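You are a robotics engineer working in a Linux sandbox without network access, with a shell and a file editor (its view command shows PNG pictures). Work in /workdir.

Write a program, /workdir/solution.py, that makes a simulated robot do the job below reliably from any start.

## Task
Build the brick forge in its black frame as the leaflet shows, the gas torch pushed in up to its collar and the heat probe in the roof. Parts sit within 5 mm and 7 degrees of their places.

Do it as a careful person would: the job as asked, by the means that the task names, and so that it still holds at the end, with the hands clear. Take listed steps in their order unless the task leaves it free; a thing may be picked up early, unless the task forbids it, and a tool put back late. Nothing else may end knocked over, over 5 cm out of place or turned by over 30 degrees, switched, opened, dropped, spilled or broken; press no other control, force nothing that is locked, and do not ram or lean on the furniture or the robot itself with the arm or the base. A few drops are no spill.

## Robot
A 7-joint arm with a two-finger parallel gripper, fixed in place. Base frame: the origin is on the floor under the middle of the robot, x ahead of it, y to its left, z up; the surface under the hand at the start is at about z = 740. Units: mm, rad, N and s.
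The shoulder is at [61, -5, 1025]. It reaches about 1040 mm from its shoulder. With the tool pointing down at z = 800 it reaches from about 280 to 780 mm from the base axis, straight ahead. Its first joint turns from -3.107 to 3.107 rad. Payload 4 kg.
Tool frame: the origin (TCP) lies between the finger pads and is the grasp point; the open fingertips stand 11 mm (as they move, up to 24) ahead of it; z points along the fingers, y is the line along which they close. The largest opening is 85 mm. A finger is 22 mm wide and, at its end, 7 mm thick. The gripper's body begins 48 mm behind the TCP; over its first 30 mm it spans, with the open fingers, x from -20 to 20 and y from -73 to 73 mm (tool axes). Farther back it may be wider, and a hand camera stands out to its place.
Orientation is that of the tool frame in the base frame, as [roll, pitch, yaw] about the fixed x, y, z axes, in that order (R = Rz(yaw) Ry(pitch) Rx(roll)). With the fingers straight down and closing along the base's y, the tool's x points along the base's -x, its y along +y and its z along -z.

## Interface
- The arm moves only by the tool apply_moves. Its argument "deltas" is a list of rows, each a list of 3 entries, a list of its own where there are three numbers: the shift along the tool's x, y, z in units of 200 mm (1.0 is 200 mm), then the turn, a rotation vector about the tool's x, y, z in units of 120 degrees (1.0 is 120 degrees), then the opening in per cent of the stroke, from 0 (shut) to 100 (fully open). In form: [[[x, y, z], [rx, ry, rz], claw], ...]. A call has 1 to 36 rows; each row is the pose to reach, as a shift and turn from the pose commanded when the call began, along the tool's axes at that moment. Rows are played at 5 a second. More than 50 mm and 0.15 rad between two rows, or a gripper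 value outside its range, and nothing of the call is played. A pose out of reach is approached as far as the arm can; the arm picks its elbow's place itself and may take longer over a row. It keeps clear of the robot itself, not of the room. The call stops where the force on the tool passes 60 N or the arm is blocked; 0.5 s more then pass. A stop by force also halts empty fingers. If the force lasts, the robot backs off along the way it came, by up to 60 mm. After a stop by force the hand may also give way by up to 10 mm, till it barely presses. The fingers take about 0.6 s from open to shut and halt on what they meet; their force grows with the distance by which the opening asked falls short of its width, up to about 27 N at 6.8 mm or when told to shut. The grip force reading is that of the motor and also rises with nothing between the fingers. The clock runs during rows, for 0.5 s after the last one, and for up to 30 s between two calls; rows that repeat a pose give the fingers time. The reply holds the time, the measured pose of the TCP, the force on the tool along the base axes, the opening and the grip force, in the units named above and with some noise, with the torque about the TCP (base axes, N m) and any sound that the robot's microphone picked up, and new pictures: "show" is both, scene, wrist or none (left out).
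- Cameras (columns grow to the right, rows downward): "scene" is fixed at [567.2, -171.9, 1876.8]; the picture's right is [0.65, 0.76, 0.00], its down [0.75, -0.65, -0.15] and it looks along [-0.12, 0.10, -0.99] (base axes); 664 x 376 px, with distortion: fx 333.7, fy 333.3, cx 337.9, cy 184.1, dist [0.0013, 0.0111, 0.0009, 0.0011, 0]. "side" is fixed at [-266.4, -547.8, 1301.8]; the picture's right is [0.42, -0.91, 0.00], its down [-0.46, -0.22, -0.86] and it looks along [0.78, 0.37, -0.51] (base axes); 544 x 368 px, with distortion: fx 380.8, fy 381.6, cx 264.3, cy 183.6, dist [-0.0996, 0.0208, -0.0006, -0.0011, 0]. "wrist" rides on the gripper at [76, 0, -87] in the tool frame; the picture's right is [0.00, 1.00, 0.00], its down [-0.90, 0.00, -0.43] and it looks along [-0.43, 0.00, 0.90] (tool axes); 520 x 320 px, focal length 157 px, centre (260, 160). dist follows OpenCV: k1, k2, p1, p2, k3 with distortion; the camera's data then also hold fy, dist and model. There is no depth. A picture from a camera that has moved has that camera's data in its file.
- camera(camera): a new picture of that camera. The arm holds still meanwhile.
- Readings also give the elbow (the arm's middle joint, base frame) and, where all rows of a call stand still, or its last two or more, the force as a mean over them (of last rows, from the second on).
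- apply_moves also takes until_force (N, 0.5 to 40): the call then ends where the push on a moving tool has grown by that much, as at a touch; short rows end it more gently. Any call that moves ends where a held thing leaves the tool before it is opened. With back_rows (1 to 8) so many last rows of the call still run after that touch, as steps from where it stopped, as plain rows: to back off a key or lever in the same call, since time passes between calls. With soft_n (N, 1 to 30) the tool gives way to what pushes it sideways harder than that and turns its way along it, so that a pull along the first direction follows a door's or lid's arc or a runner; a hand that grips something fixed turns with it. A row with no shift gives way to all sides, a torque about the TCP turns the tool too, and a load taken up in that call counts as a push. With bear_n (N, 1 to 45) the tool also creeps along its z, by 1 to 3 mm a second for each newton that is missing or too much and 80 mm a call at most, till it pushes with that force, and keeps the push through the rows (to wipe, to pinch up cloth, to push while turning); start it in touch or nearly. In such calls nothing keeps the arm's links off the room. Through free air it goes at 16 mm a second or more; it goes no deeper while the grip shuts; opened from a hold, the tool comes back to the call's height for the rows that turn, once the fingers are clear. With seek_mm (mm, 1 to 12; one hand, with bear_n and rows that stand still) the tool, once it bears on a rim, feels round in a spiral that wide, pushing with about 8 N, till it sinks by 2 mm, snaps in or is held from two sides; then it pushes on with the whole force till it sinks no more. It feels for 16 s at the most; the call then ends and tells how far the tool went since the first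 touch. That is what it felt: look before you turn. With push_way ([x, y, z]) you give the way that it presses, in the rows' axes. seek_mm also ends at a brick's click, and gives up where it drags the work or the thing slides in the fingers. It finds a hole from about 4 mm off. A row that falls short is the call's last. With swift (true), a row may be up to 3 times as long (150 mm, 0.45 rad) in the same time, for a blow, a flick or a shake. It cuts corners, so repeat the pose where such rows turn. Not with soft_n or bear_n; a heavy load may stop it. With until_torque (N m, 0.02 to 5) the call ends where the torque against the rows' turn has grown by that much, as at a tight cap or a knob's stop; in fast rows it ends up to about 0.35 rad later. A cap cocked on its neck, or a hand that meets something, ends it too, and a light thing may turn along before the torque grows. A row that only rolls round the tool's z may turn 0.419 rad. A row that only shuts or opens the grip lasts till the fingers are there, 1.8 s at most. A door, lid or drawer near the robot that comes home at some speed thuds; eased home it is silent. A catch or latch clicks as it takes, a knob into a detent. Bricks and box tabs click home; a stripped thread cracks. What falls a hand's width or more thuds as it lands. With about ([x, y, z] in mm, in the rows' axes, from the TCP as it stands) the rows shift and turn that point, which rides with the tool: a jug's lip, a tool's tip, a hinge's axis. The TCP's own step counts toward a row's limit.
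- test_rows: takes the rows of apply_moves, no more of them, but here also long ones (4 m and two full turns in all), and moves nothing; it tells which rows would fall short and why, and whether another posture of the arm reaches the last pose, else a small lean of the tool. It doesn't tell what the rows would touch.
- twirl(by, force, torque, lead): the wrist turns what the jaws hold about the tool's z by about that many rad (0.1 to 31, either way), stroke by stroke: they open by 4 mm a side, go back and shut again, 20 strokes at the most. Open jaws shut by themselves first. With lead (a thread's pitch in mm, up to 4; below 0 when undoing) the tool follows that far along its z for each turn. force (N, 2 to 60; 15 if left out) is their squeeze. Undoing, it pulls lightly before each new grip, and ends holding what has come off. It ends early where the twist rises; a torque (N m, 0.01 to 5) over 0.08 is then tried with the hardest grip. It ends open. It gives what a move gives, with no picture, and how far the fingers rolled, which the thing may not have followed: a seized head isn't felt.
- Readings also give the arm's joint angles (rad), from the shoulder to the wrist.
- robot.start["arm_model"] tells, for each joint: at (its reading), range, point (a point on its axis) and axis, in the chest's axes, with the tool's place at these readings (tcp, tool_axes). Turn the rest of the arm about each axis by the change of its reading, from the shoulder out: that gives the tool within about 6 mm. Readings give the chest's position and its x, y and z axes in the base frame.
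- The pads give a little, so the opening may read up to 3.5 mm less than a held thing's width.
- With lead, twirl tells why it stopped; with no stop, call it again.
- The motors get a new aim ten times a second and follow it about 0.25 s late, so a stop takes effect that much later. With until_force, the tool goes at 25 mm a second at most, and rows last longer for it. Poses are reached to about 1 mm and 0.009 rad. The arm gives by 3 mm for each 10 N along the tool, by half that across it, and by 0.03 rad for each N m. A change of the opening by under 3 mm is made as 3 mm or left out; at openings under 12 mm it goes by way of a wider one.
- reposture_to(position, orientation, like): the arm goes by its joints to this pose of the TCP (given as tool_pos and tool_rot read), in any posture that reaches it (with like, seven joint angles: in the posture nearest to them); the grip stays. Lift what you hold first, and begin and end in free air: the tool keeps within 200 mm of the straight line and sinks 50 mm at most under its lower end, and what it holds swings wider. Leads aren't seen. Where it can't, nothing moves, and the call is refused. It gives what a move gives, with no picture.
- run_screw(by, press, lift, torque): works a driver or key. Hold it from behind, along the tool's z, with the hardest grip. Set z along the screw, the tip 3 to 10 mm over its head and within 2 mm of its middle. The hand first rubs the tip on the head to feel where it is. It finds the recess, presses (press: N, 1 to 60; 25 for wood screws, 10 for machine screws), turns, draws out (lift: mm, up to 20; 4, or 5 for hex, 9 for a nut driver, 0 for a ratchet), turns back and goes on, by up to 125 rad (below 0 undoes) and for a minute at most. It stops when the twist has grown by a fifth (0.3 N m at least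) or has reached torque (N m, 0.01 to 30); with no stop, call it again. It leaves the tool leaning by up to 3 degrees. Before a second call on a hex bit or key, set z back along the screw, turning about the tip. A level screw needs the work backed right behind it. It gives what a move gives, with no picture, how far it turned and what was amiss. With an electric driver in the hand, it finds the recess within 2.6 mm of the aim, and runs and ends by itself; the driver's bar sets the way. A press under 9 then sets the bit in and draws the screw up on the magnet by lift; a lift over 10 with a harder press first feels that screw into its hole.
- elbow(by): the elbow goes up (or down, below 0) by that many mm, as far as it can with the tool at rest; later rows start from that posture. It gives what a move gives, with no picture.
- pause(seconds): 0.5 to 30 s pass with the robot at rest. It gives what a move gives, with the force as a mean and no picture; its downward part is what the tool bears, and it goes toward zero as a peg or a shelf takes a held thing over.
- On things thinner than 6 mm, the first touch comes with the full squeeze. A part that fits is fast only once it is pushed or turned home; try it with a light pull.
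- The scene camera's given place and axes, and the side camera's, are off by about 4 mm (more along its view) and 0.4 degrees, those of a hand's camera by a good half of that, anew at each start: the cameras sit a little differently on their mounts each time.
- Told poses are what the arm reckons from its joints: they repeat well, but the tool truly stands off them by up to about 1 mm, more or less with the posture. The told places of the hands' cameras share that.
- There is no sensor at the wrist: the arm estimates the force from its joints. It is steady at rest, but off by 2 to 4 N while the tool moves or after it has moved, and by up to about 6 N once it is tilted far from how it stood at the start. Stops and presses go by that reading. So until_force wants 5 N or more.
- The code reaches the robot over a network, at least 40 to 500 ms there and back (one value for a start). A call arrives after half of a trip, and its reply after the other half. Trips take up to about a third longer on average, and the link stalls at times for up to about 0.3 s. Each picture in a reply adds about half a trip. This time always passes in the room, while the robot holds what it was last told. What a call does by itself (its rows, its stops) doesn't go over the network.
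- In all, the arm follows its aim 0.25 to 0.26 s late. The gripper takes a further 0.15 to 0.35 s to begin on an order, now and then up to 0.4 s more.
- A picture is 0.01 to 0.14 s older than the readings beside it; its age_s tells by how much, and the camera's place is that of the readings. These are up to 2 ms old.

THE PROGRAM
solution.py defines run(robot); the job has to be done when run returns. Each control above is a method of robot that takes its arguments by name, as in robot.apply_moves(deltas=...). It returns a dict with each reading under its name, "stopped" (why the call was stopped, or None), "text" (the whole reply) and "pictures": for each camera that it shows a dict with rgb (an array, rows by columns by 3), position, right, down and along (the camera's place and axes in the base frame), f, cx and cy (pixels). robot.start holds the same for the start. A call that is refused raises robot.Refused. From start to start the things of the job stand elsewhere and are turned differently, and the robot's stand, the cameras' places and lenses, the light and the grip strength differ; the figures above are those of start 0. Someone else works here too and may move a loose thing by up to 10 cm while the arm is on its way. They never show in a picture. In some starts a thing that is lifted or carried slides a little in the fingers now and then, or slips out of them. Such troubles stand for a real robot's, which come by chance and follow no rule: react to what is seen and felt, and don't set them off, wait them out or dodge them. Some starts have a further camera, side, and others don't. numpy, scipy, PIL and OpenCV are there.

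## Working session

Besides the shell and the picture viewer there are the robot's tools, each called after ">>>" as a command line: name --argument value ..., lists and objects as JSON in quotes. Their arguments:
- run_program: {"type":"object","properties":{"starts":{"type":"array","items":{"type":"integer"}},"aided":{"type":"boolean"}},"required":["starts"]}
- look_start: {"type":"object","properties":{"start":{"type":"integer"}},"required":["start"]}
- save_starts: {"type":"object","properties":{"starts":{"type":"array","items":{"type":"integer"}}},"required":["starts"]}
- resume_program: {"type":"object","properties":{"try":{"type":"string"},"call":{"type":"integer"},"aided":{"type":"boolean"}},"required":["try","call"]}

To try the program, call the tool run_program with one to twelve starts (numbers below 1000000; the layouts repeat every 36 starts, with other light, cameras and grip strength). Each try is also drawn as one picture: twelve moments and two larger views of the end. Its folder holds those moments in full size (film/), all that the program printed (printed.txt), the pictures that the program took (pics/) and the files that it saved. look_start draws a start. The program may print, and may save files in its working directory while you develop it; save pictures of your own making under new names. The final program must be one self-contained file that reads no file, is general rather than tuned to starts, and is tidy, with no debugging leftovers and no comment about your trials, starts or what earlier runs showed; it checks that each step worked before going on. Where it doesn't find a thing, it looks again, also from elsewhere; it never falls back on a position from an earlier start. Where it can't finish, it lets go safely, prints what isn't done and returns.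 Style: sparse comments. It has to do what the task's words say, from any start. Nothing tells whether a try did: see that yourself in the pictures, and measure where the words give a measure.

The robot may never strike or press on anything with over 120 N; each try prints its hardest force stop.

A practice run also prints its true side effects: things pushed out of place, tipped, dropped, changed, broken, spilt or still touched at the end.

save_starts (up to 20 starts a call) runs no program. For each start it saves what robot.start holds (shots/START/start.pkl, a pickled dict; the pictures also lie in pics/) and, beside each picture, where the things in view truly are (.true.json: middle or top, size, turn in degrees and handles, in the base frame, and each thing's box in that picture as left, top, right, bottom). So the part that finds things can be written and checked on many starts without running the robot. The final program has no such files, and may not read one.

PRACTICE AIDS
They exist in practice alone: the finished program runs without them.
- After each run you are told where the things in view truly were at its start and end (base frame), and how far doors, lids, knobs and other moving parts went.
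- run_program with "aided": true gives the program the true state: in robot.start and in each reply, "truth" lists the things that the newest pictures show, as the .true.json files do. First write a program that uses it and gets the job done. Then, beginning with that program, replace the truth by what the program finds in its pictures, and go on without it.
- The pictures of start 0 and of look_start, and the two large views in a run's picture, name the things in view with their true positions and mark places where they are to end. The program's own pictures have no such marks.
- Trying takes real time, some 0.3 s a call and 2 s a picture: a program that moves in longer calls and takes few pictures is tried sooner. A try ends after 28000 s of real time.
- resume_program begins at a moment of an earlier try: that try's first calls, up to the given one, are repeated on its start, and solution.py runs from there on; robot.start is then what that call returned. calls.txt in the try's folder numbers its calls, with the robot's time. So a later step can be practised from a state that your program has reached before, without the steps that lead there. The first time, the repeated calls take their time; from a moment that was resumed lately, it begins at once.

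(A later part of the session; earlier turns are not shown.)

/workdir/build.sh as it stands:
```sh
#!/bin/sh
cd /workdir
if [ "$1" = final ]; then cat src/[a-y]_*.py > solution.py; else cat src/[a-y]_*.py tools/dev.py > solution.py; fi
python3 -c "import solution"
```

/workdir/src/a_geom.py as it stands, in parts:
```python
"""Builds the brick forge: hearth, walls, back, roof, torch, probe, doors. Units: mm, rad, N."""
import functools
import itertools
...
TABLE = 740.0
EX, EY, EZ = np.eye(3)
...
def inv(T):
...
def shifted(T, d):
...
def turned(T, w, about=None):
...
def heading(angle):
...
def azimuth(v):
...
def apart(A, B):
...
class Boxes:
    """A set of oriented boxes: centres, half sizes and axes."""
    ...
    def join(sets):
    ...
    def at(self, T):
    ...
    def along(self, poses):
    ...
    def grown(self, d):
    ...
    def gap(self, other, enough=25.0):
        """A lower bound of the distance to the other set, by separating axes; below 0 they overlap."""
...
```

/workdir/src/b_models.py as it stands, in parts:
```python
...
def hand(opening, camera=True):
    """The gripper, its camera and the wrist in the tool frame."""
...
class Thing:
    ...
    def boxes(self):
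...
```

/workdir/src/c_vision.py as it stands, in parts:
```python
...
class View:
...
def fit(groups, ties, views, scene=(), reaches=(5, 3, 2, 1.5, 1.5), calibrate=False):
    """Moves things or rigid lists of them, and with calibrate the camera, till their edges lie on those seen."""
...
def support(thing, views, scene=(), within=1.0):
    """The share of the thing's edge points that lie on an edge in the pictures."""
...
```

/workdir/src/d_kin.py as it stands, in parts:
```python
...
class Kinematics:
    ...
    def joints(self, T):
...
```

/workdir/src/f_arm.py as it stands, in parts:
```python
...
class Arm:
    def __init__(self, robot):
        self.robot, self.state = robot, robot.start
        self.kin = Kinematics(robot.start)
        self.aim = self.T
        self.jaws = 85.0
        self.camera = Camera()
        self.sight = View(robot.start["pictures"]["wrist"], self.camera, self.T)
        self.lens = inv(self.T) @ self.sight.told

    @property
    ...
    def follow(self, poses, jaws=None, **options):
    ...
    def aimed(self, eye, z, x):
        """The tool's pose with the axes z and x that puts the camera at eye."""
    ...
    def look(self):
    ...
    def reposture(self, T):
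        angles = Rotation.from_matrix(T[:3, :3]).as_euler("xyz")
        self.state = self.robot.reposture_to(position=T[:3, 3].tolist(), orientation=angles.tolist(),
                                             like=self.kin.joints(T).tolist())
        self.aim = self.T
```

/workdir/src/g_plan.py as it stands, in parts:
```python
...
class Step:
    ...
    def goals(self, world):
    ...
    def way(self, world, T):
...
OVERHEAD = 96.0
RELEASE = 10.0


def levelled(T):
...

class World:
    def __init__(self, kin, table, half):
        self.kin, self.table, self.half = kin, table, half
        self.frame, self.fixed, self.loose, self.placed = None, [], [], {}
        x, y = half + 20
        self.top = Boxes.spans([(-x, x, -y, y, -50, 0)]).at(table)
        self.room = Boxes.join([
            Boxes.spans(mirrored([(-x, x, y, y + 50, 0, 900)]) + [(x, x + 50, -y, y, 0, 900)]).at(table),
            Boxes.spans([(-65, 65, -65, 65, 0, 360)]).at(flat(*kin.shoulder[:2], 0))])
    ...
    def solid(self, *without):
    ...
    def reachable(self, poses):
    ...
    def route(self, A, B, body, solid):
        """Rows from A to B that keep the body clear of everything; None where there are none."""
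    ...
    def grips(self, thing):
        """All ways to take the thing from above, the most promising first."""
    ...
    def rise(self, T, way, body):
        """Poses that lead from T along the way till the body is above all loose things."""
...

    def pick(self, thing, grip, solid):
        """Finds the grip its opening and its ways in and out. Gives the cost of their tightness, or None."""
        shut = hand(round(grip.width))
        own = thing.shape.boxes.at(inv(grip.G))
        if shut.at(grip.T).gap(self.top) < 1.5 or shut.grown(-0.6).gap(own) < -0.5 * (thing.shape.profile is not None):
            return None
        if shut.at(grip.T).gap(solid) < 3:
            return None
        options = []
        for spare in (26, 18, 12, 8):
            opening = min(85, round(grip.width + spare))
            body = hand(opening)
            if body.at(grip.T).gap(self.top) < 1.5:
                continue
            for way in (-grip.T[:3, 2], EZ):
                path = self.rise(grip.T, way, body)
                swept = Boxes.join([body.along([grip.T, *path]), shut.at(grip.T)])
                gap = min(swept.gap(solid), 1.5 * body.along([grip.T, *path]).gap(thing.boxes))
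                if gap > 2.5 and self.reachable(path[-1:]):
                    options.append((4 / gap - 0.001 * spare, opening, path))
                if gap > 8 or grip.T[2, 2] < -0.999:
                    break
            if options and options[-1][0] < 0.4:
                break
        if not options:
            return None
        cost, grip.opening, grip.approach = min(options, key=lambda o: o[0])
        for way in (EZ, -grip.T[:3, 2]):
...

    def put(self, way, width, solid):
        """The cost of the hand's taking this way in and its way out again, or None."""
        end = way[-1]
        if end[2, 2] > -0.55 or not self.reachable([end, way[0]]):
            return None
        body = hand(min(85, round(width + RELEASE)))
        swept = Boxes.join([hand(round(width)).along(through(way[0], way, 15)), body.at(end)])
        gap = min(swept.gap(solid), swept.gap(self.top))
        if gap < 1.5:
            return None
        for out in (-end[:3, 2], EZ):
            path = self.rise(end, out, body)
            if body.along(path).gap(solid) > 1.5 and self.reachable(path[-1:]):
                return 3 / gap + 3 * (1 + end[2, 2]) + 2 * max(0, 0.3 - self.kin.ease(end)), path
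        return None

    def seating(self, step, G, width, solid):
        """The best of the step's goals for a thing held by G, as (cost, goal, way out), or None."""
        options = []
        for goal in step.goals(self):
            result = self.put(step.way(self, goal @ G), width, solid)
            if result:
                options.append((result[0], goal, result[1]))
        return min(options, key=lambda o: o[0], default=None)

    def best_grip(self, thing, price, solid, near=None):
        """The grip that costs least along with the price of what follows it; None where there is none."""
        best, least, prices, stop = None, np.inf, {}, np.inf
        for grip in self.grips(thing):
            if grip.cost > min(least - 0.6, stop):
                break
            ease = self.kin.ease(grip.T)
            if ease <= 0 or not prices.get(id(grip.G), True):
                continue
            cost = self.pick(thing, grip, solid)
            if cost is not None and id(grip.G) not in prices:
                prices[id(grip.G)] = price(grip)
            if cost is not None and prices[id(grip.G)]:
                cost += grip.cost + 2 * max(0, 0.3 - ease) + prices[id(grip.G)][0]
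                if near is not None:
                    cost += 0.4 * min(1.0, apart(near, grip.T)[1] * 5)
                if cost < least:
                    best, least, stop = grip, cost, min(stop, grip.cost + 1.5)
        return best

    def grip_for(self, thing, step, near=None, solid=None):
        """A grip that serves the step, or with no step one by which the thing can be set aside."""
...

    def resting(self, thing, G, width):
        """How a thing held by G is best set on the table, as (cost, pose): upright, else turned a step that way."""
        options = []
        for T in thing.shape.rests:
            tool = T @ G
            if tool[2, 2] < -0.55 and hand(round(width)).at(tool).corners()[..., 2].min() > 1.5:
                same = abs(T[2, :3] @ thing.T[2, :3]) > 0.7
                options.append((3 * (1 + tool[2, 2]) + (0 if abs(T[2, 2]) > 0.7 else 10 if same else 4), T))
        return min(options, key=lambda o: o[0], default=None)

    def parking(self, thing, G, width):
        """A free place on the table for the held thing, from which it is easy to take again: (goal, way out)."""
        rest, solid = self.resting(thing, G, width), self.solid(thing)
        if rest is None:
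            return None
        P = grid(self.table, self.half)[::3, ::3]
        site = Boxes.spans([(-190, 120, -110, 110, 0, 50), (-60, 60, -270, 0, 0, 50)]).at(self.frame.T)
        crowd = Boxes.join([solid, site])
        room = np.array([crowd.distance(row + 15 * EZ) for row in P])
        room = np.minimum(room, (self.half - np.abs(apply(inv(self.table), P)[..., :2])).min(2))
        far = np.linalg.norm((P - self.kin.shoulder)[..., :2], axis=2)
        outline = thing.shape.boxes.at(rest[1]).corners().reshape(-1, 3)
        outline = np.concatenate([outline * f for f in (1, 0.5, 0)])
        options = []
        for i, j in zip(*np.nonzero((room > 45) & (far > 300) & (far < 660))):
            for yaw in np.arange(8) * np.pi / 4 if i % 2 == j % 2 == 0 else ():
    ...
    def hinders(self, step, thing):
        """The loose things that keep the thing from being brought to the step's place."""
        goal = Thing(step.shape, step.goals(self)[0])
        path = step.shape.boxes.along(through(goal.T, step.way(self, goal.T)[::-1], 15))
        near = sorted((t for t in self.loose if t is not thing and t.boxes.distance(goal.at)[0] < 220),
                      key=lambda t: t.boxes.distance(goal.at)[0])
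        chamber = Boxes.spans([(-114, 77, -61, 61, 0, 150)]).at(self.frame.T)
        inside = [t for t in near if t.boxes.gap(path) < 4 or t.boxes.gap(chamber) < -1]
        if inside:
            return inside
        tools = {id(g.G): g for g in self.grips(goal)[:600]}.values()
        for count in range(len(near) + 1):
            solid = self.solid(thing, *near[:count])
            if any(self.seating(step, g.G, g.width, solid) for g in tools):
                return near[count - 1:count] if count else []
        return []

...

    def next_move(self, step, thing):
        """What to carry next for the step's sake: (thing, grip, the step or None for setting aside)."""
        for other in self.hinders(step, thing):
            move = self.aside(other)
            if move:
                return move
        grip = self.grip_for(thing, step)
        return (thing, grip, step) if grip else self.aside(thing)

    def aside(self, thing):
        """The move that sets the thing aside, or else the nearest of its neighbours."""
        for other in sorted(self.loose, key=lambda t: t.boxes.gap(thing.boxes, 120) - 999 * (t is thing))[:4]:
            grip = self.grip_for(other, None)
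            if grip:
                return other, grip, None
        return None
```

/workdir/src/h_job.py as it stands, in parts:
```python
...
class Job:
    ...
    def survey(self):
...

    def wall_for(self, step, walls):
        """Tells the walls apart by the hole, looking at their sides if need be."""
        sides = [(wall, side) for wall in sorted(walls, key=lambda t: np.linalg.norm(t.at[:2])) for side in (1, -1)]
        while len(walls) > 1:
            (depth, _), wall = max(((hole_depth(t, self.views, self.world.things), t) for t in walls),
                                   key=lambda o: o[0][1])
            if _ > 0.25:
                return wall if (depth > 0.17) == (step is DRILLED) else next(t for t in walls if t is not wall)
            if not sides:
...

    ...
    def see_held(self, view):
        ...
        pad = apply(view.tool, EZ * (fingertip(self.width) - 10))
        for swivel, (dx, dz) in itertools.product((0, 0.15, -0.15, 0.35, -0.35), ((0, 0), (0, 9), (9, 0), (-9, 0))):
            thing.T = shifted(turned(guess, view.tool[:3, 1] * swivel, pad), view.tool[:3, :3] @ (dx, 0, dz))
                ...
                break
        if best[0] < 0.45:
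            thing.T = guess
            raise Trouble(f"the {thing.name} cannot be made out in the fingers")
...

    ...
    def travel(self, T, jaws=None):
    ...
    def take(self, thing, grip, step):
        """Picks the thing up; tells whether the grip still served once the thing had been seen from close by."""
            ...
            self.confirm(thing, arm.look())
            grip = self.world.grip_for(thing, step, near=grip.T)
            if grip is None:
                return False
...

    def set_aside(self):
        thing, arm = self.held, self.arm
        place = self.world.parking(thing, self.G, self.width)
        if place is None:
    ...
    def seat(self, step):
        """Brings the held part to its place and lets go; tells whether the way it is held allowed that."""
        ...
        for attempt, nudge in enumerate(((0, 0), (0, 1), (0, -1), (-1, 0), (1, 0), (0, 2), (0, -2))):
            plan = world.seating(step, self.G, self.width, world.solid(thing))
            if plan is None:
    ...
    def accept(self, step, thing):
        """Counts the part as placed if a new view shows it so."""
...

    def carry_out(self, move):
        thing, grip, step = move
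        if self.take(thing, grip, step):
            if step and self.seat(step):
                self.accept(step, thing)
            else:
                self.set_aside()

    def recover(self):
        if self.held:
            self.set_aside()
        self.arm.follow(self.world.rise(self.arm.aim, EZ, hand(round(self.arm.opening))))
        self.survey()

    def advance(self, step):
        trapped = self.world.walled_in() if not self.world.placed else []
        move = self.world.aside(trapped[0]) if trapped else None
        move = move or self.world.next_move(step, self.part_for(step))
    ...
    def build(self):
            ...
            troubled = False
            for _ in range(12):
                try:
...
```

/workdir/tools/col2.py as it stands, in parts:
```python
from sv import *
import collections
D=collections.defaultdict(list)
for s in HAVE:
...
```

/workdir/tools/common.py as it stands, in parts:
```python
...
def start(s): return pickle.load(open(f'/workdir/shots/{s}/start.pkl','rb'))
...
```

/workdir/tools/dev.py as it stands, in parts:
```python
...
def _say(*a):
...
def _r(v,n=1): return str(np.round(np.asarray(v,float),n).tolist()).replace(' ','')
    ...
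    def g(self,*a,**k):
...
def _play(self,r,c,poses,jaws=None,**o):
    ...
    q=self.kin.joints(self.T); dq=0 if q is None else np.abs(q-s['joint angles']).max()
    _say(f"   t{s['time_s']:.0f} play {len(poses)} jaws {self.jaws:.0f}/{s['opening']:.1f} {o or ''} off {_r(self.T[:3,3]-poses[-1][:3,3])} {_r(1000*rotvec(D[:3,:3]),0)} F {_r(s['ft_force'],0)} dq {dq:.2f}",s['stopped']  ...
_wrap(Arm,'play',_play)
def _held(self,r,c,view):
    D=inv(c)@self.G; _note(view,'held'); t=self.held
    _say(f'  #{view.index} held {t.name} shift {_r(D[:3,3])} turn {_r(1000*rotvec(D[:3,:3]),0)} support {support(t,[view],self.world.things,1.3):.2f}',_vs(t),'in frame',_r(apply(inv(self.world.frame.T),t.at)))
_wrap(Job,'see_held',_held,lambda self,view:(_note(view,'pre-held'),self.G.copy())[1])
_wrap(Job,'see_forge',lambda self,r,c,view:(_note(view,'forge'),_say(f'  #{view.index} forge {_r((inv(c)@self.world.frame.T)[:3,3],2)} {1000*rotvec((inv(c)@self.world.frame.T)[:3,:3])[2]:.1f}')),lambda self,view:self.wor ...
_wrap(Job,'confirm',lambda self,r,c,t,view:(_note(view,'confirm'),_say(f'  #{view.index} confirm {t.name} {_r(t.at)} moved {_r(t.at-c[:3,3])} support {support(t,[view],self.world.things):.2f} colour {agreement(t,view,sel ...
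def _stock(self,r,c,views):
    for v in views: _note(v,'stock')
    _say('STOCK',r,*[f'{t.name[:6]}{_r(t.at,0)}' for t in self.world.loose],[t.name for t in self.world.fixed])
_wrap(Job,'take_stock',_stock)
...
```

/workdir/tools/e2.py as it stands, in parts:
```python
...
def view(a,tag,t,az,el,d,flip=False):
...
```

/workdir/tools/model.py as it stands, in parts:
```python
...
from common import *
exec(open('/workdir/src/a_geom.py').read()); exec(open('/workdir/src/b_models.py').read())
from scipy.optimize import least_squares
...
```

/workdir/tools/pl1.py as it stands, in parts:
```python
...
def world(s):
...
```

View /tmp/s.png

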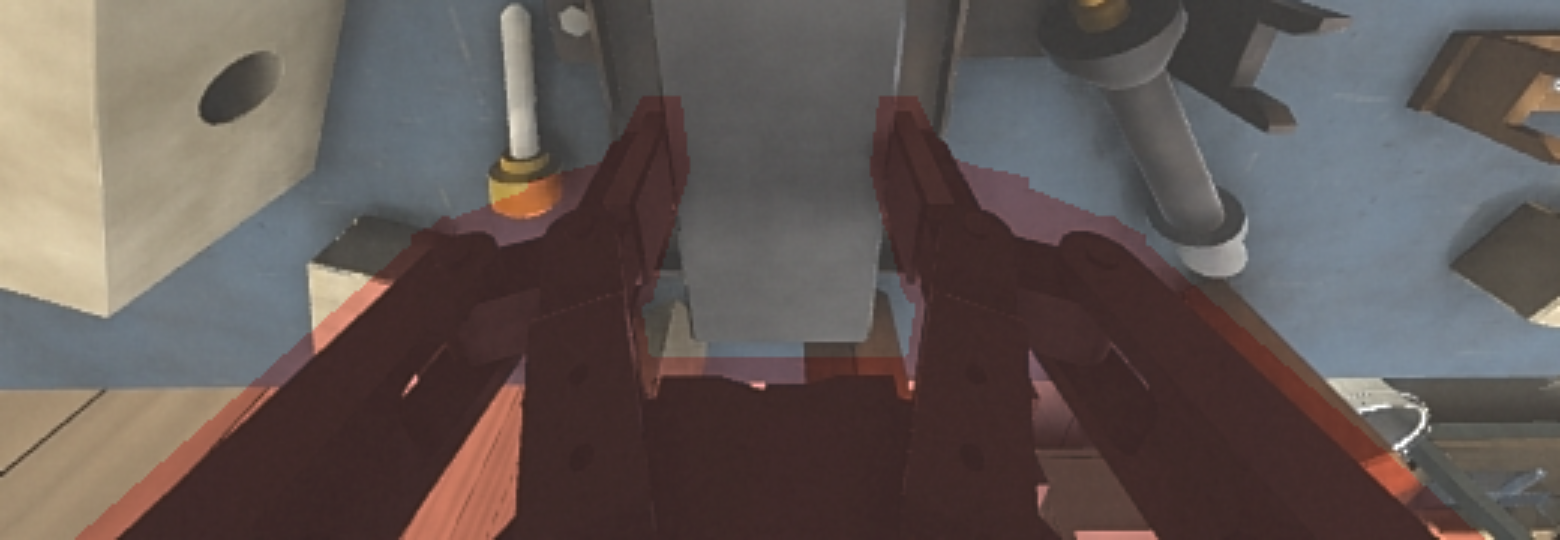

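```bash
cd /workdir; python3 - <<'E'
p='src/f_arm.py'; s=open(p).read()
s=s.replace('''like=self.kin.joints(T).tolist())
        self.aim = self.T''','''like=self.kin.joints(T).tolist())
        self.aim = T if apart(T, self.T)[0] < 4 else self.T''')
s=s.replace('''        self.sight = View(robot.start["pictures"]["wrist"], self.camera, self.T)
        self.lens = inv(self.T) @ self.sight.told
''','''        self.lens = inv(self.T) @ View(robot.start["pictures"]["wrist"], self.camera).told
''')
open(p,'w').write(s)
p='src/g_plan.py'; s=open(p).read()
s=s.replace('def put(self, way, width, solid):','def put(self, way, width, solid, margin=1.5):')
s=s.replace('''        if gap < 1.5:
            return None
        for out''','''        if gap < margin:
            return None
        for out''')
s=s.replace('''if body.along(path).gap(solid) > 1.5 and self.reachable(path[-1:]):
                return 3 / gap +''','''if body.along(path).gap(solid) > margin and self.reachable(path[-1:]):
                return 3 / max(gap, 0.5) +''')
s=s.replace('def seating(self, step, G, width, solid):','def seating(self, step, G, width, solid, margin=1.5):')
s=s.replace('self.put(step.way(self, goal @ G), width, solid)','self.put(step.way(self, goal @ G), width, solid, margin)')
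open(p,'w').write(s)
p='src/h_job.py'; s=open(p).read()
s=s.replace('world.seating(step, self.G, self.width, world.solid(thing))','world.seating(step, self.G, self.width, world.solid(thing), -1.0)')
old=s[s.index('        for swivel, (dx, dz) in'):s.index('        if best[0] < 0.45:')]
new='''        starts = itertools.product((0, 0.15, -0.15, 0.35, -0.35), ((0, 0), (0, 9), (9, 0), (-9, 0)))
        tries = [(0, (0, 0), (3, 2, 1.5, 1.5)), (0, (0, 0), (6, 4, 2, 1.5))] + [(*s, (12, 8, 5, 3, 2, 1.5)) for s in starts]
        for k, (swivel, (dx, dz), reaches) in enumerate(tries):
            thing.T = shifted(turned(guess, view.tool[:3, 1] * swivel, pad), view.tool[:3, :3] @ (dx, 0, dz))
            fit([thing], [tie], [view], things, reaches)
            best = max(best, (support(thing, [view], things) - 0.03 * min(k, 2), thing.T), key=lambda o: o[0])
            if best[0] > 0.75:
                break
'''
s=s.replace(old,new)
s=s.replace('''        if best[0] < 0.45:
            thing.T = guess''','''        if best[0] < 0.4:
            thing.T = guess''')
s=s.replace('''    def wall_for(self''','''    def look_about(self, point):
        """Close views of the point from three sides."""
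        views = []
        for turn in (-2.0, 0, 2.0):
            x = heading(azimuth(point - self.kin.shoulder) + turn)
            for lean in (0, 0.25, 0.5):
                z = np.tan(lean) * heading(azimuth(point - self.kin.shoulder)) - EZ
                T = self.arm.aimed([*(point + 95 * x)[:2], TABLE + 300], z, x)
                if self.world.reachable([T]) and self.world.route(self.arm.aim, T, hand(85), self.world.solid()):
                    self.travel(T, 85)
                    views.append(self.arm.look())
                    break
        return views

    def wall_for(self''')
s=s.replace('''        self.arm.follow(self.world.rise(self.arm.aim, EZ, hand(round(self.arm.opening))))
        self.survey()
''','''        spot = self.arm.aim[:3, 3]
        self.arm.follow(self.world.rise(self.arm.aim, EZ, hand(round(self.arm.opening))))
        self.look_about(spot)
        self.survey()
''')
s=s.replace('for _ in range(12):','for _ in range(5):')
open(p,'w').write(s)
p='tools/dev.py'; s=open(p).read()
s=s.replace('''    _say(f"   t{s['time_s']:.0f} play''','''    if o or s['stopped'] or len(poses)==1 or not r: _say(f"   t{s['time_s']:.0f} play''')
s=s.replace(" dq {dq:.2f}",'')
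s=s.replace("s['stopped'] or ''","(s['stopped'] or '')[:60]")
s=s.replace("{o or ''}","{list(o.values()) or ''}")
s=s.replace("support(t,[view],self.world.things,1.3)","support(t,[view],self.world.things)")
s=s.replace("_say('STOCK',r,*[f'{t.name[:6]}{_r(t.at,0)}' for t in self.world.loose],[t.name for t in self.world.fixed])","_say('STOCK',r,*[t.name[:4]+_r(np.int32(t.at),0).replace('.0','') for t in self.world.loose],len(self.world.fixed))")
open(p,'w').write(s)
E
./build.sh
```

```text
(no output)
```

>>> run_program --starts '[0]' --aided true

```text
start 0: the program ran to its end; ended at 149 s after 72 calls; force stops 0; side effects: none; picture: runs/011_start0/film.png
truly, at the start (base frame, mm): hearth slab middle [733.0, -150.0, 751.0], turned 93.0 degrees; plain wall brick middle [535.0, -14.0, 778.0], turned -84.0 degrees; drilled wall brick middle [739.0, 125.0, 778.0], turned 141.0 degrees; back brick middle [416.0, -110.0, 770.0], turned 17.0 degrees; roof brick middle [789.0, 25.0, 756.0], turned 55.0 degrees; door brick middle [248.0, -266.0, 781.0], turned 133.0 degrees; roof brick middle [198.0, -391.0, 756.0], turned -123.0 degrees; door brick middle [309.0, -223.0, 781.0], turned -25.0 degrees; drilled roof brick middle [426.0, -471.0, 766.0], turned -108.0 degrees; gas torch middle [389.0, -312.0, 759.0], turned 78.0 degrees; heat probe middle [662.0, -235.0, 750.0], turned 154.0 degrees
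truly, at the end (base frame, mm): hearth slab middle [93.0, -476.0, 751.0], turned 49.0 degrees; plain wall brick middle [606.0, 28.0, 778.0], turned 48.0 degrees; drilled wall brick middle [739.0, 125.0, 778.0], turned 141.0 degrees; back brick middle [416.0, -110.0, 770.0], turned 17.0 degrees; roof brick middle [789.0, 25.0, 756.0], turned 55.0 degrees; door brick middle [248.0, -266.0, 781.0], turned 133.0 degrees; roof brick middle [198.0, -391.0, 756.0], turned -123.0 degrees; door brick middle [309.0, -223.0, 781.0], turned -25.0 degrees; drilled roof brick middle [426.0, -471.0, 766.0], turned -108.0 degrees; gas torch middle [389.0, -312.0, 759.0], turned 78.0 degrees; heat probe middle [662.0, -235.0, 750.0], turned 154.0 degrees
stopped: the hearth slab could not be placed
not done: hearth slab, plain wall, drilled wall, back brick, back roof brick, front roof brick, drilled roof brick, gas torch, heat probe, left door, right door
```

```bash
cd /workdir; cut -c1-200 runs/011_start0/dev.txt
```

```text
   t10 play 1 jaws 85/85.2  off [0.3,-0.0,0.0] [4.0,2.0,6.0] F [0.0,-1.0,0.0]  
STOCK True wall[535,-13,778] wall[739,125,778] dril[426,-471,766] roof[789,25,756] roof[198,-390,756] hear[733,-149,750] door[309,-222,781] door[248,-265,781] back[416,-110,769] heat[663,-235,750] gas
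FRAME [555.5,-187.2,740.0] -45.03 moved [-0.3,-0.0,-0.0] mount [-1.9,-1.2,1.1,0.4,-3.1,0.9]
MOVE heat probe -> aside cost 3.3 width 10 open 18 G [-2.0,0.0,20.0] z [-0.0,0.31,-0.95] real 50
  #8 confirm heat probe [662.0,-235.2,750.4] moved [-1.2,-0.1,-0.3] support 0.94 colour 0.89 vs truth [0.0,-0.2,0.4] tilt 82
MOVE hearth slab -> aside cost 0.6 width 55.0 open 81 G [0.0,0.0,11.0] z [0.0,-0.0,-1.0] real 55
  #9 confirm hearth slab [731.4,-149.9,751.0] moved [-1.7,-0.2,-0.0] support 0.80 colour 0.98 vs truth [-1.6,0.1,-0.0] tilt 0
   t56 play 1 jaws 81/81.2  off [-0.2,0.3,-0.8] [-0.0,-4.0,-6.0] F [1.0,0.0,-2.0]  
   t60 play 7 jaws 81/81.2 [8] off [-0.5,0.1,-0.6] [1.0,-2.0,3.0] F [2.0,-0.0,-1.0]  
   t62 play 1 jaws 0/55.2  off [0.1,-0.1,0.2] [1.0,-2.0,5.0] F [0.0,-1.0,-0.0]  
  #10 held hearth slab shift [-0.6,-0.4,-0.7] turn [0.0,-9.0,8.0] support 0.81 vs truth [-0.9,-0.7,-0.3] tilt 0 in frame [98.2,151.5,109.7]
  #11 held hearth slab shift [-0.0,0.7,-0.3] turn [3.0,6.0,-3.0] support 0.92 vs truth [-0.7,1.0,-1.1] tilt 1 in frame [-124.5,-531.8,110.9]
   t74 play 1 jaws 0/55.2 [6] off [-0.3,0.1,0.6] [-1.0,1.0,1.0] F [-1.0,-1.0,-1.0]  
   t76 play 1 jaws 65/65.6  off [-0.3,0.3,-0.4] [-1.0,1.0,1.0] F [-1.0,-1.0,-1.0]  
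MOVE wall brick -> aside cost 0.4 width 32.0 open 58 G [0.0,0.0,33.0] z [0.0,-0.0,-1.0] real 88
  #12 confirm wall brick [536.3,-13.7,778.0] moved [0.5,-0.3,0.0] support 0.94 colour 0.98 vs truth [1.3,0.3,0.0] tilt 0
   t87 play 1 jaws 58/58.4  off [-0.1,0.1,0.1] [0.0,-0.0,-1.0] F [-0.0,-1.0,-1.0]  
   t89 play 4 jaws 58/58.4 [8] off [-0.4,0.2,-0.1] [0.0,-2.0,-1.0] F [0.0,-0.0,1.0]  
   t91 play 1 jaws 0/32.0  off [-0.5,-0.1,0.3] [0.0,2.0,-1.0] F [0.0,0.0,0.0]  
  #13 held wall brick shift [0.0,-0.0,-0.2] turn [-0.0,2.0,1.0] support 0.85 vs truth [0.0,0.1,0.2] tilt 0 in frame [-136.4,108.7,138.2]
  #14 held wall brick shift [0.8,-0.2,0.3] turn [-2.0,1.0,-2.0] support 0.87 vs truth [0.7,-0.4,0.1] tilt 0 in frame [-115.9,188.0,138.2]
   t103 play 1 jaws 0/32.0 [6] off [-0.3,0.4,1.7] [0.0,1.0,2.0] F [0.0,-0.0,-2.0] stopped in row 1: the force on the tool changed by as much a 
   t104 play 1 jaws 42/42.4  off [0.0,0.0,0.1] [0.0,0.0,0.0] F [-0.0,-0.0,-0.0]  
MOVE wall brick -> aside cost 0.4 width 32.0 open 58 G [0.0,0.0,33.0] z [0.0,0.0,-1.0] real 116
  #15 confirm wall brick [605.3,29.5,778.0] moved [-1.0,1.5,-0.0] support 0.86 colour 0.98 vs truth [-0.7,0.5,-0.0] tilt 0
   t114 play 1 jaws 58/58.0  off [-0.1,-0.3,0.0] [4.0,0.0,2.0] F [1.0,-2.0,-0.0]  
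   t117 play 4 jaws 58/58.0 [8] off [0.2,-0.4,0.4] [4.0,0.0,2.0] F [-0.0,-0.0,1.0]  
   t118 play 1 jaws 0/32.0  off [-0.0,-0.4,0.2] [4.0,2.0,2.0] F [-0.0,-1.0,1.0]  
  #16 held wall brick shift [-0.9,0.1,-1.8] turn [2.0,16.0,-2.0] support 0.86 vs truth [-0.1,-0.2,-1.8] tilt 0 in frame [-117.2,188.3,136.2]
   t122 play 1 jaws 0/32.0  off [-0.1,-0.6,0.3] [2.0,1.0,-2.0] F [-0.0,-0.0,-4.0]  
  #17 held wall brick shift [-0.3,-0.1,0.1] turn [-1.0,-1.0,-0.0] support 0.85 vs truth [0.5,0.2,-1.6] tilt 1 in frame [-115.7,187.6,138.4]
   t126 play 1 jaws 0/32.0 [6] off [0.2,-0.5,0.8] [3.0,-1.0,-1.0] F [-1.0,-1.0,-1.0]  
   t127 play 1 jaws 42/42.4  off [0.1,-0.4,-0.2] [3.0,-1.0,-1.0] F [-2.0,-2.0,-0.0]  
MOVE wall brick -> aside cost 0.4 width 32.0 open 58 G [0.0,0.0,33.0] z [0.0,0.0,-1.0] real 140
   t131 play 1 jaws 85/85.2  off [0.1,-0.2,0.4] [4.0,-2.0,-3.0] F [-1.0,-0.0,-2.0]  
  #18 confirm wall brick [606.8,27.5,778.0] moved [0.5,-0.5,-0.0] support 0.91 colour 0.98 vs truth [0.8,-0.5,-0.0] tilt 0
   t133 play 1 jaws 58/58.0  off [0.3,-0.6,0.2] [2.0,-3.0,2.0] F [-0.0,-0.0,-2.0]  
   t136 play 4 jaws 58/58.0 [8] off [-0.4,-0.6,-0.5] [2.0,-3.0,2.0] F [-1.0,-1.0,2.0]  
   t137 play 1 jaws 0/32.0  off [-0.3,-0.4,-0.1] [2.0,-3.0,2.0] F [-1.0,-1.0,2.0]  
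  #19 held wall brick shift [0.4,0.1,-1.5] turn [1.0,12.0,-3.0] support 0.88 vs truth [0.2,-0.0,-1.3] tilt 0 in frame [-116.5,187.9,136.7]
   t141 play 1 jaws 0/32.0  off [0.3,-0.4,0.6] [0.0,-0.0,-1.0] F [-0.0,-2.0,-4.0]  
  #20 held wall brick shift [-0.1,0.0,-0.6] turn [0.0,-0.0,-1.0] support 0.82 vs truth [-0.3,-0.4,-2.0] tilt 1 in frame [-115.9,188.0,138.0]
   t144 play 1 jaws 0/32.0 [6] off [0.3,-0.7,0.2] [-0.0,-3.0,-0.0] F [-2.0,-1.0,-1.0]  
   t146 play 1 jaws 42/42.4  off [0.3,-0.7,0.3] [-0.0,-3.0,-0.0] F [-1.0,-1.0,0.0]  
TROUBLE the hearth slab could not be placed
END real 160
```

View /workdir/runs/011_start0/film.png

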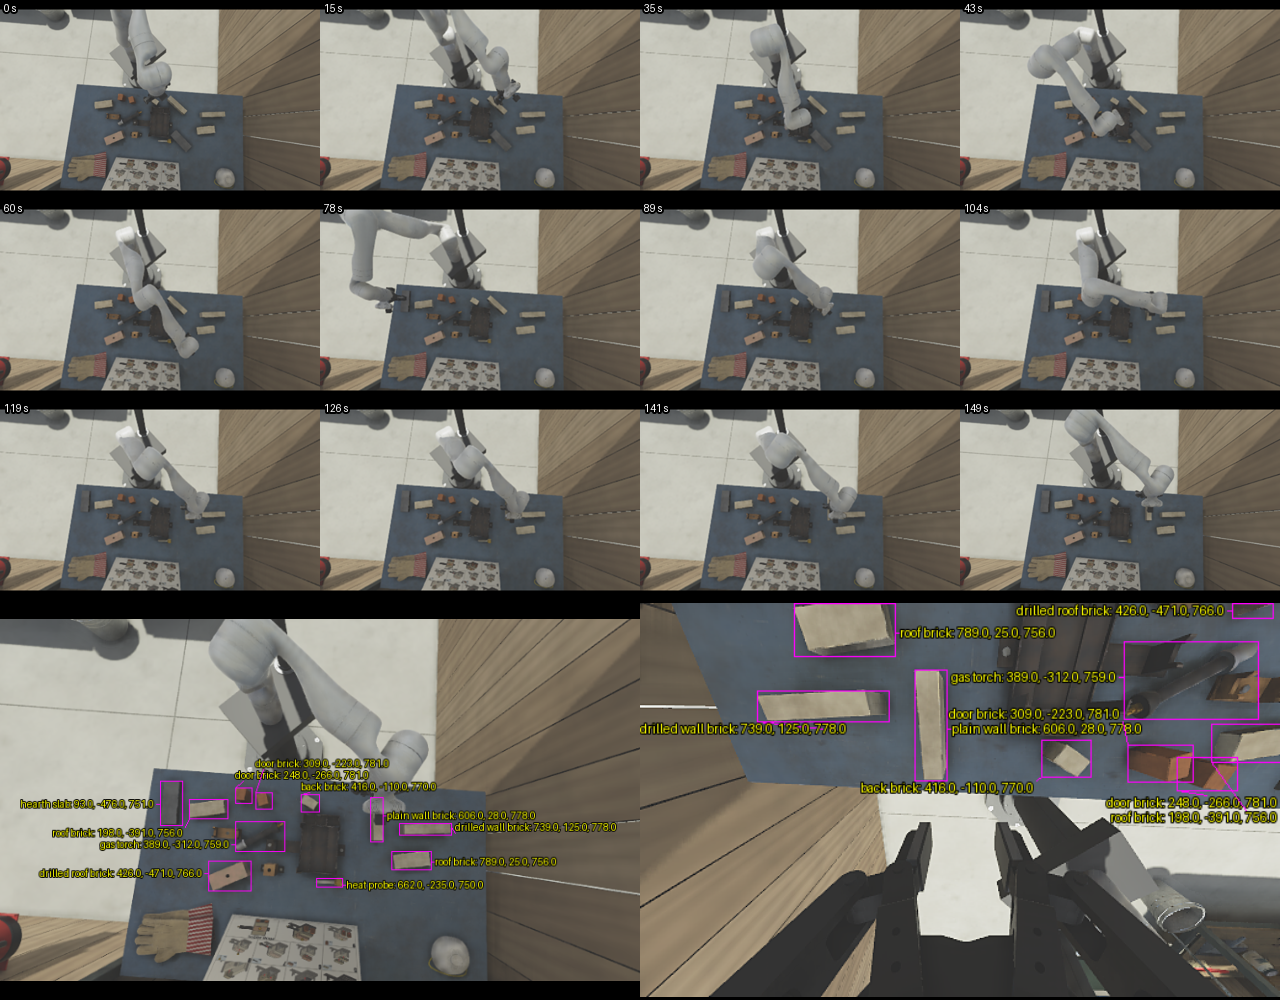

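```bash
cd /workdir; python3 - <<'E'
p='src/g_plan.py'; s=open(p).read()
s=s.replace('''RELEASE = 10.0
''','''RELEASE = 10.0
ROOMY, TIGHT = 2.5, 0.5
''')
s=s.replace('def pick(self, thing, grip, solid):','def pick(self, thing, grip, solid, margin):')
s=s.replace('''        if shut.at(grip.T).gap(solid) < 3:''','''        if shut.at(grip.T).gap(solid) < margin + 0.5:''')
s=s.replace('if gap > 2.5 and self.reachable(path[-1:]):','if gap > margin and self.reachable(path[-1:]):')
s=s.replace('options.append((4 / gap - 0.001 * spare, opening, path))','options.append((5 / (gap + 0.7) - 0.001 * spare, opening, path))')
s=s.replace('''shut.along(grip.lift).gap(solid) > 2 \\''','''shut.along(grip.lift).gap(solid) > margin - 0.5 \\''')
old=s[s.index('    def best_grip'):s.index('    def resting')]
new='''    def grip_for(self, thing, step, margin=ROOMY, solid=None, near=None):
        """The best grip for the step, or with no step for setting the thing aside; None where there is none."""
        solid = solid or self.solid(thing)
        if step and abs(thing.T[2, 2]) < 0.7 and thing.shape.profile is None:
            return None
        best, least, sequels, stop = None, np.inf, {}, np.inf
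        for grip in self.grips(thing):
            if grip.cost > min(least - 0.6, stop):
                break
            ease, key = self.kin.ease(grip.T), id(grip.G)
            if ease <= 0 or not sequels.get(key, True):
                continue
            tightness = self.pick(thing, grip, solid, margin)
            if tightness is None:
                continue
            if key not in sequels:
                sequels[key] = self.seating(step, grip.G, grip.width, solid, 0.6 * margin) if step \\
                    else self.resting(thing, grip.G, grip.width)
            if sequels[key]:
                cost = grip.cost + tightness + 2 * max(0, 0.3 - ease) + sequels[key][0]
                if near is not None:
                    cost += 0.4 * min(1.0, apart(near, grip.T)[1] * 5)
                if cost < least:
                    best, least, stop = grip, cost, min(stop, grip.cost + 1.2 + tightness)
        return best

'''
s=s.replace(old,new)
s=s.replace('def seating(self, step, G, width, solid, margin=1.5):','def seating(self, step, G, width, solid, margin):')
s=s.replace('self.seating(step, g.G, g.width, solid) for g in tools','self.seating(step, g.G, g.width, solid, 0.6 * ROOMY) for g in tools')
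s=s.replace('def parking(self, thing, G, width):','def parking(self, thing, G, width, away):')
s=s.replace('''from which it is easy to take again: (goal, way out)."""''','''away from those boxes and easy to take from: (goal, way out)."""''')
s=s.replace('crowd = Boxes.join([solid, site])','crowd = Boxes.join([solid, site, away])')
old=s[s.index('    def next_move'):]
new='''    def next_move(self, step, thing):
        """What to carry next for the step's sake; None where nothing helps."""
        place = step.shape.boxes.at(step.goals(self)[0]).grown(70)
        for other in self.hinders(step, thing):
            move = self.aside(other, place)
            if move:
                return move
        grip = self.grip_for(thing, step)
        return Move(thing, grip, step, NOTHING) if grip else self.aside(thing, NOTHING)

    def aside(self, thing, away, waiting=()):
        """The move that sets the thing aside, or first a neighbour that is in the hand's way."""
        grip = self.grip_for(thing, None)
        if grip is None and len(waiting) < 2:
            bare = self.solid(*self.loose)
            grip = self.grip_for(thing, None, solid=bare) or self.grip_for(thing, None, TIGHT, bare)
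            if grip is None:
                return None
            swept = hand(grip.opening).along([grip.T, *grip.approach, *grip.lift])
            swept = Boxes.join([swept, thing.shape.boxes.at(inv(grip.G)).along(grip.lift)])
            for other in sorted(self.loose, key=lambda t: t.boxes.gap(swept)):
                if other is not thing and other not in waiting and other.boxes.gap(swept) < ROOMY + 1:
                    move = self.aside(other, Boxes.join([away, thing.boxes.grown(60)]), (*waiting, thing))
                    if move:
                        return move
            grip = self.grip_for(thing, None, TIGHT)
        return grip and Move(thing, grip, None, away)
'''
s=s.replace(old,new)
s=s.replace('''class World:''','''# A move with no step sets the thing aside, away from some boxes.
Move = collections.namedtuple("Move", "thing grip step away")


class World:''')
s=s.replace('''ROOMY, TIGHT = 2.5, 0.5
''','''ROOMY, TIGHT = 2.5, 0.5
NOTHING = Boxes([], [])
''')
open(p,'w').write(s)
p='src/a_geom.py'; s=open(p).read()
s=s.replace('import functools','import collections\nimport functools')
open(p,'w').write(s)
p='src/h_job.py'; s=open(p).read()
s=s.replace('''            grip = self.world.grip_for(thing, step, near=grip.T)
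''','''            grip = self.world.grip_for(thing, step, near=grip.T) or self.world.grip_for(thing, step, TIGHT, near=grip.T)
''')
s=s.replace('def set_aside(self):','def set_aside(self, away=NOTHING):')
s=s.replace('self.world.parking(thing, self.G, self.width)','self.world.parking(thing, self.G, self.width, away)')
old=s[s.index('    def carry_out'):s.index('    def recover')]
new='''    def carry_out(self, move):
        if self.take(move.thing, move.grip, move.step):
            if move.step and self.seat(move.step):
                self.accept(move.step, move.thing)
            else:
                self.set_aside(move.away)

'''
s=s.replace(old,new)
s=s.replace('self.world.aside(trapped[0]) if','self.world.aside(trapped[0], NOTHING) if')
s=s.replace('for _ in range(5):','for _ in range(7):')
open(p,'w').write(s)
E
./build.sh
```

```text
(no output)
```

>>> run_program --starts '[0]' --aided true

```text
start 0: the program crashed; ended at 483 s after 224 calls; force stops 0; side effects: none; picture: runs/012_start0/film.png
truly, at the start (base frame, mm): hearth slab middle [733.0, -150.0, 751.0], turned 93.0 degrees; plain wall brick middle [535.0, -14.0, 778.0], turned -84.0 degrees; drilled wall brick middle [739.0, 125.0, 778.0], turned 141.0 degrees; back brick middle [416.0, -110.0, 770.0], turned 17.0 degrees; roof brick middle [789.0, 25.0, 756.0], turned 55.0 degrees; door brick middle [248.0, -266.0, 781.0], turned 133.0 degrees; roof brick middle [198.0, -391.0, 756.0], turned -123.0 degrees; door brick middle [309.0, -223.0, 781.0], turned -25.0 degrees; drilled roof brick middle [426.0, -471.0, 766.0], turned -108.0 degrees; gas torch middle [389.0, -312.0, 759.0], turned 78.0 degrees; heat probe middle [662.0, -235.0, 750.0], turned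 154.0 degrees
truly, at the end (base frame, mm): hearth slab middle [556.0, -188.0, 765.0], turned 45.0 degrees; plain wall brick middle [587.0, -155.0, 798.0], turned -135.0 degrees; drilled wall brick middle [524.0, -219.0, 798.0], turned -135.0 degrees; back brick middle [598.0, -231.0, 806.0], turned 44.0 degrees; roof brick middle [519.0, -150.0, 852.0], turned 45.0 degrees; door brick middle [143.0, -476.0, 781.0], turned 145.0 degrees; roof brick middle [593.0, -225.0, 852.0], turned 45.0 degrees; door brick middle [516.0, -90.0, 795.0], turned -135.0 degrees; drilled roof brick middle [555.0, -188.0, 862.0], turned 45.0 degrees; gas torch middle [470.0, -273.0, 798.0], turned -135.0 degrees; heat probe middle [555.0, -188.0, 868.0], turned 170.0 degrees
right door: the arm was stopped on its way
right door: the arm was stopped on its way
right door: the arm was stopped on its way
right door: the arm was stopped on its way
right door: the arm was stopped on its way
right door: the arm was stopped on its way
right door: the arm was stopped on its way
stopped: the right door could not be placed
Traceback (most recent call last):
  File "solution.py", line 1649, in run
    try: _run(robot)
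         ~~~~^^^^^^^
  File "solution.py", line 1585, in run
    job.withdraw()
    ~~~~~~~~~~~~^^
  File "solution.py", line 1576, in withdraw
    self.travel(self.world.raised(self.arm.aim, body, 280, 480))
    ~~~~~~~~~~~^^^^^^^^^^^^^^^^^^^^^^^^^^^^^^^^^^^^^^^^^^^^^^^^^
  File "solution.py", line 1435, in travel
    raise Trouble("the arm was stopped on its way")
<run_path>.Trouble: the arm was stopped on its way
```

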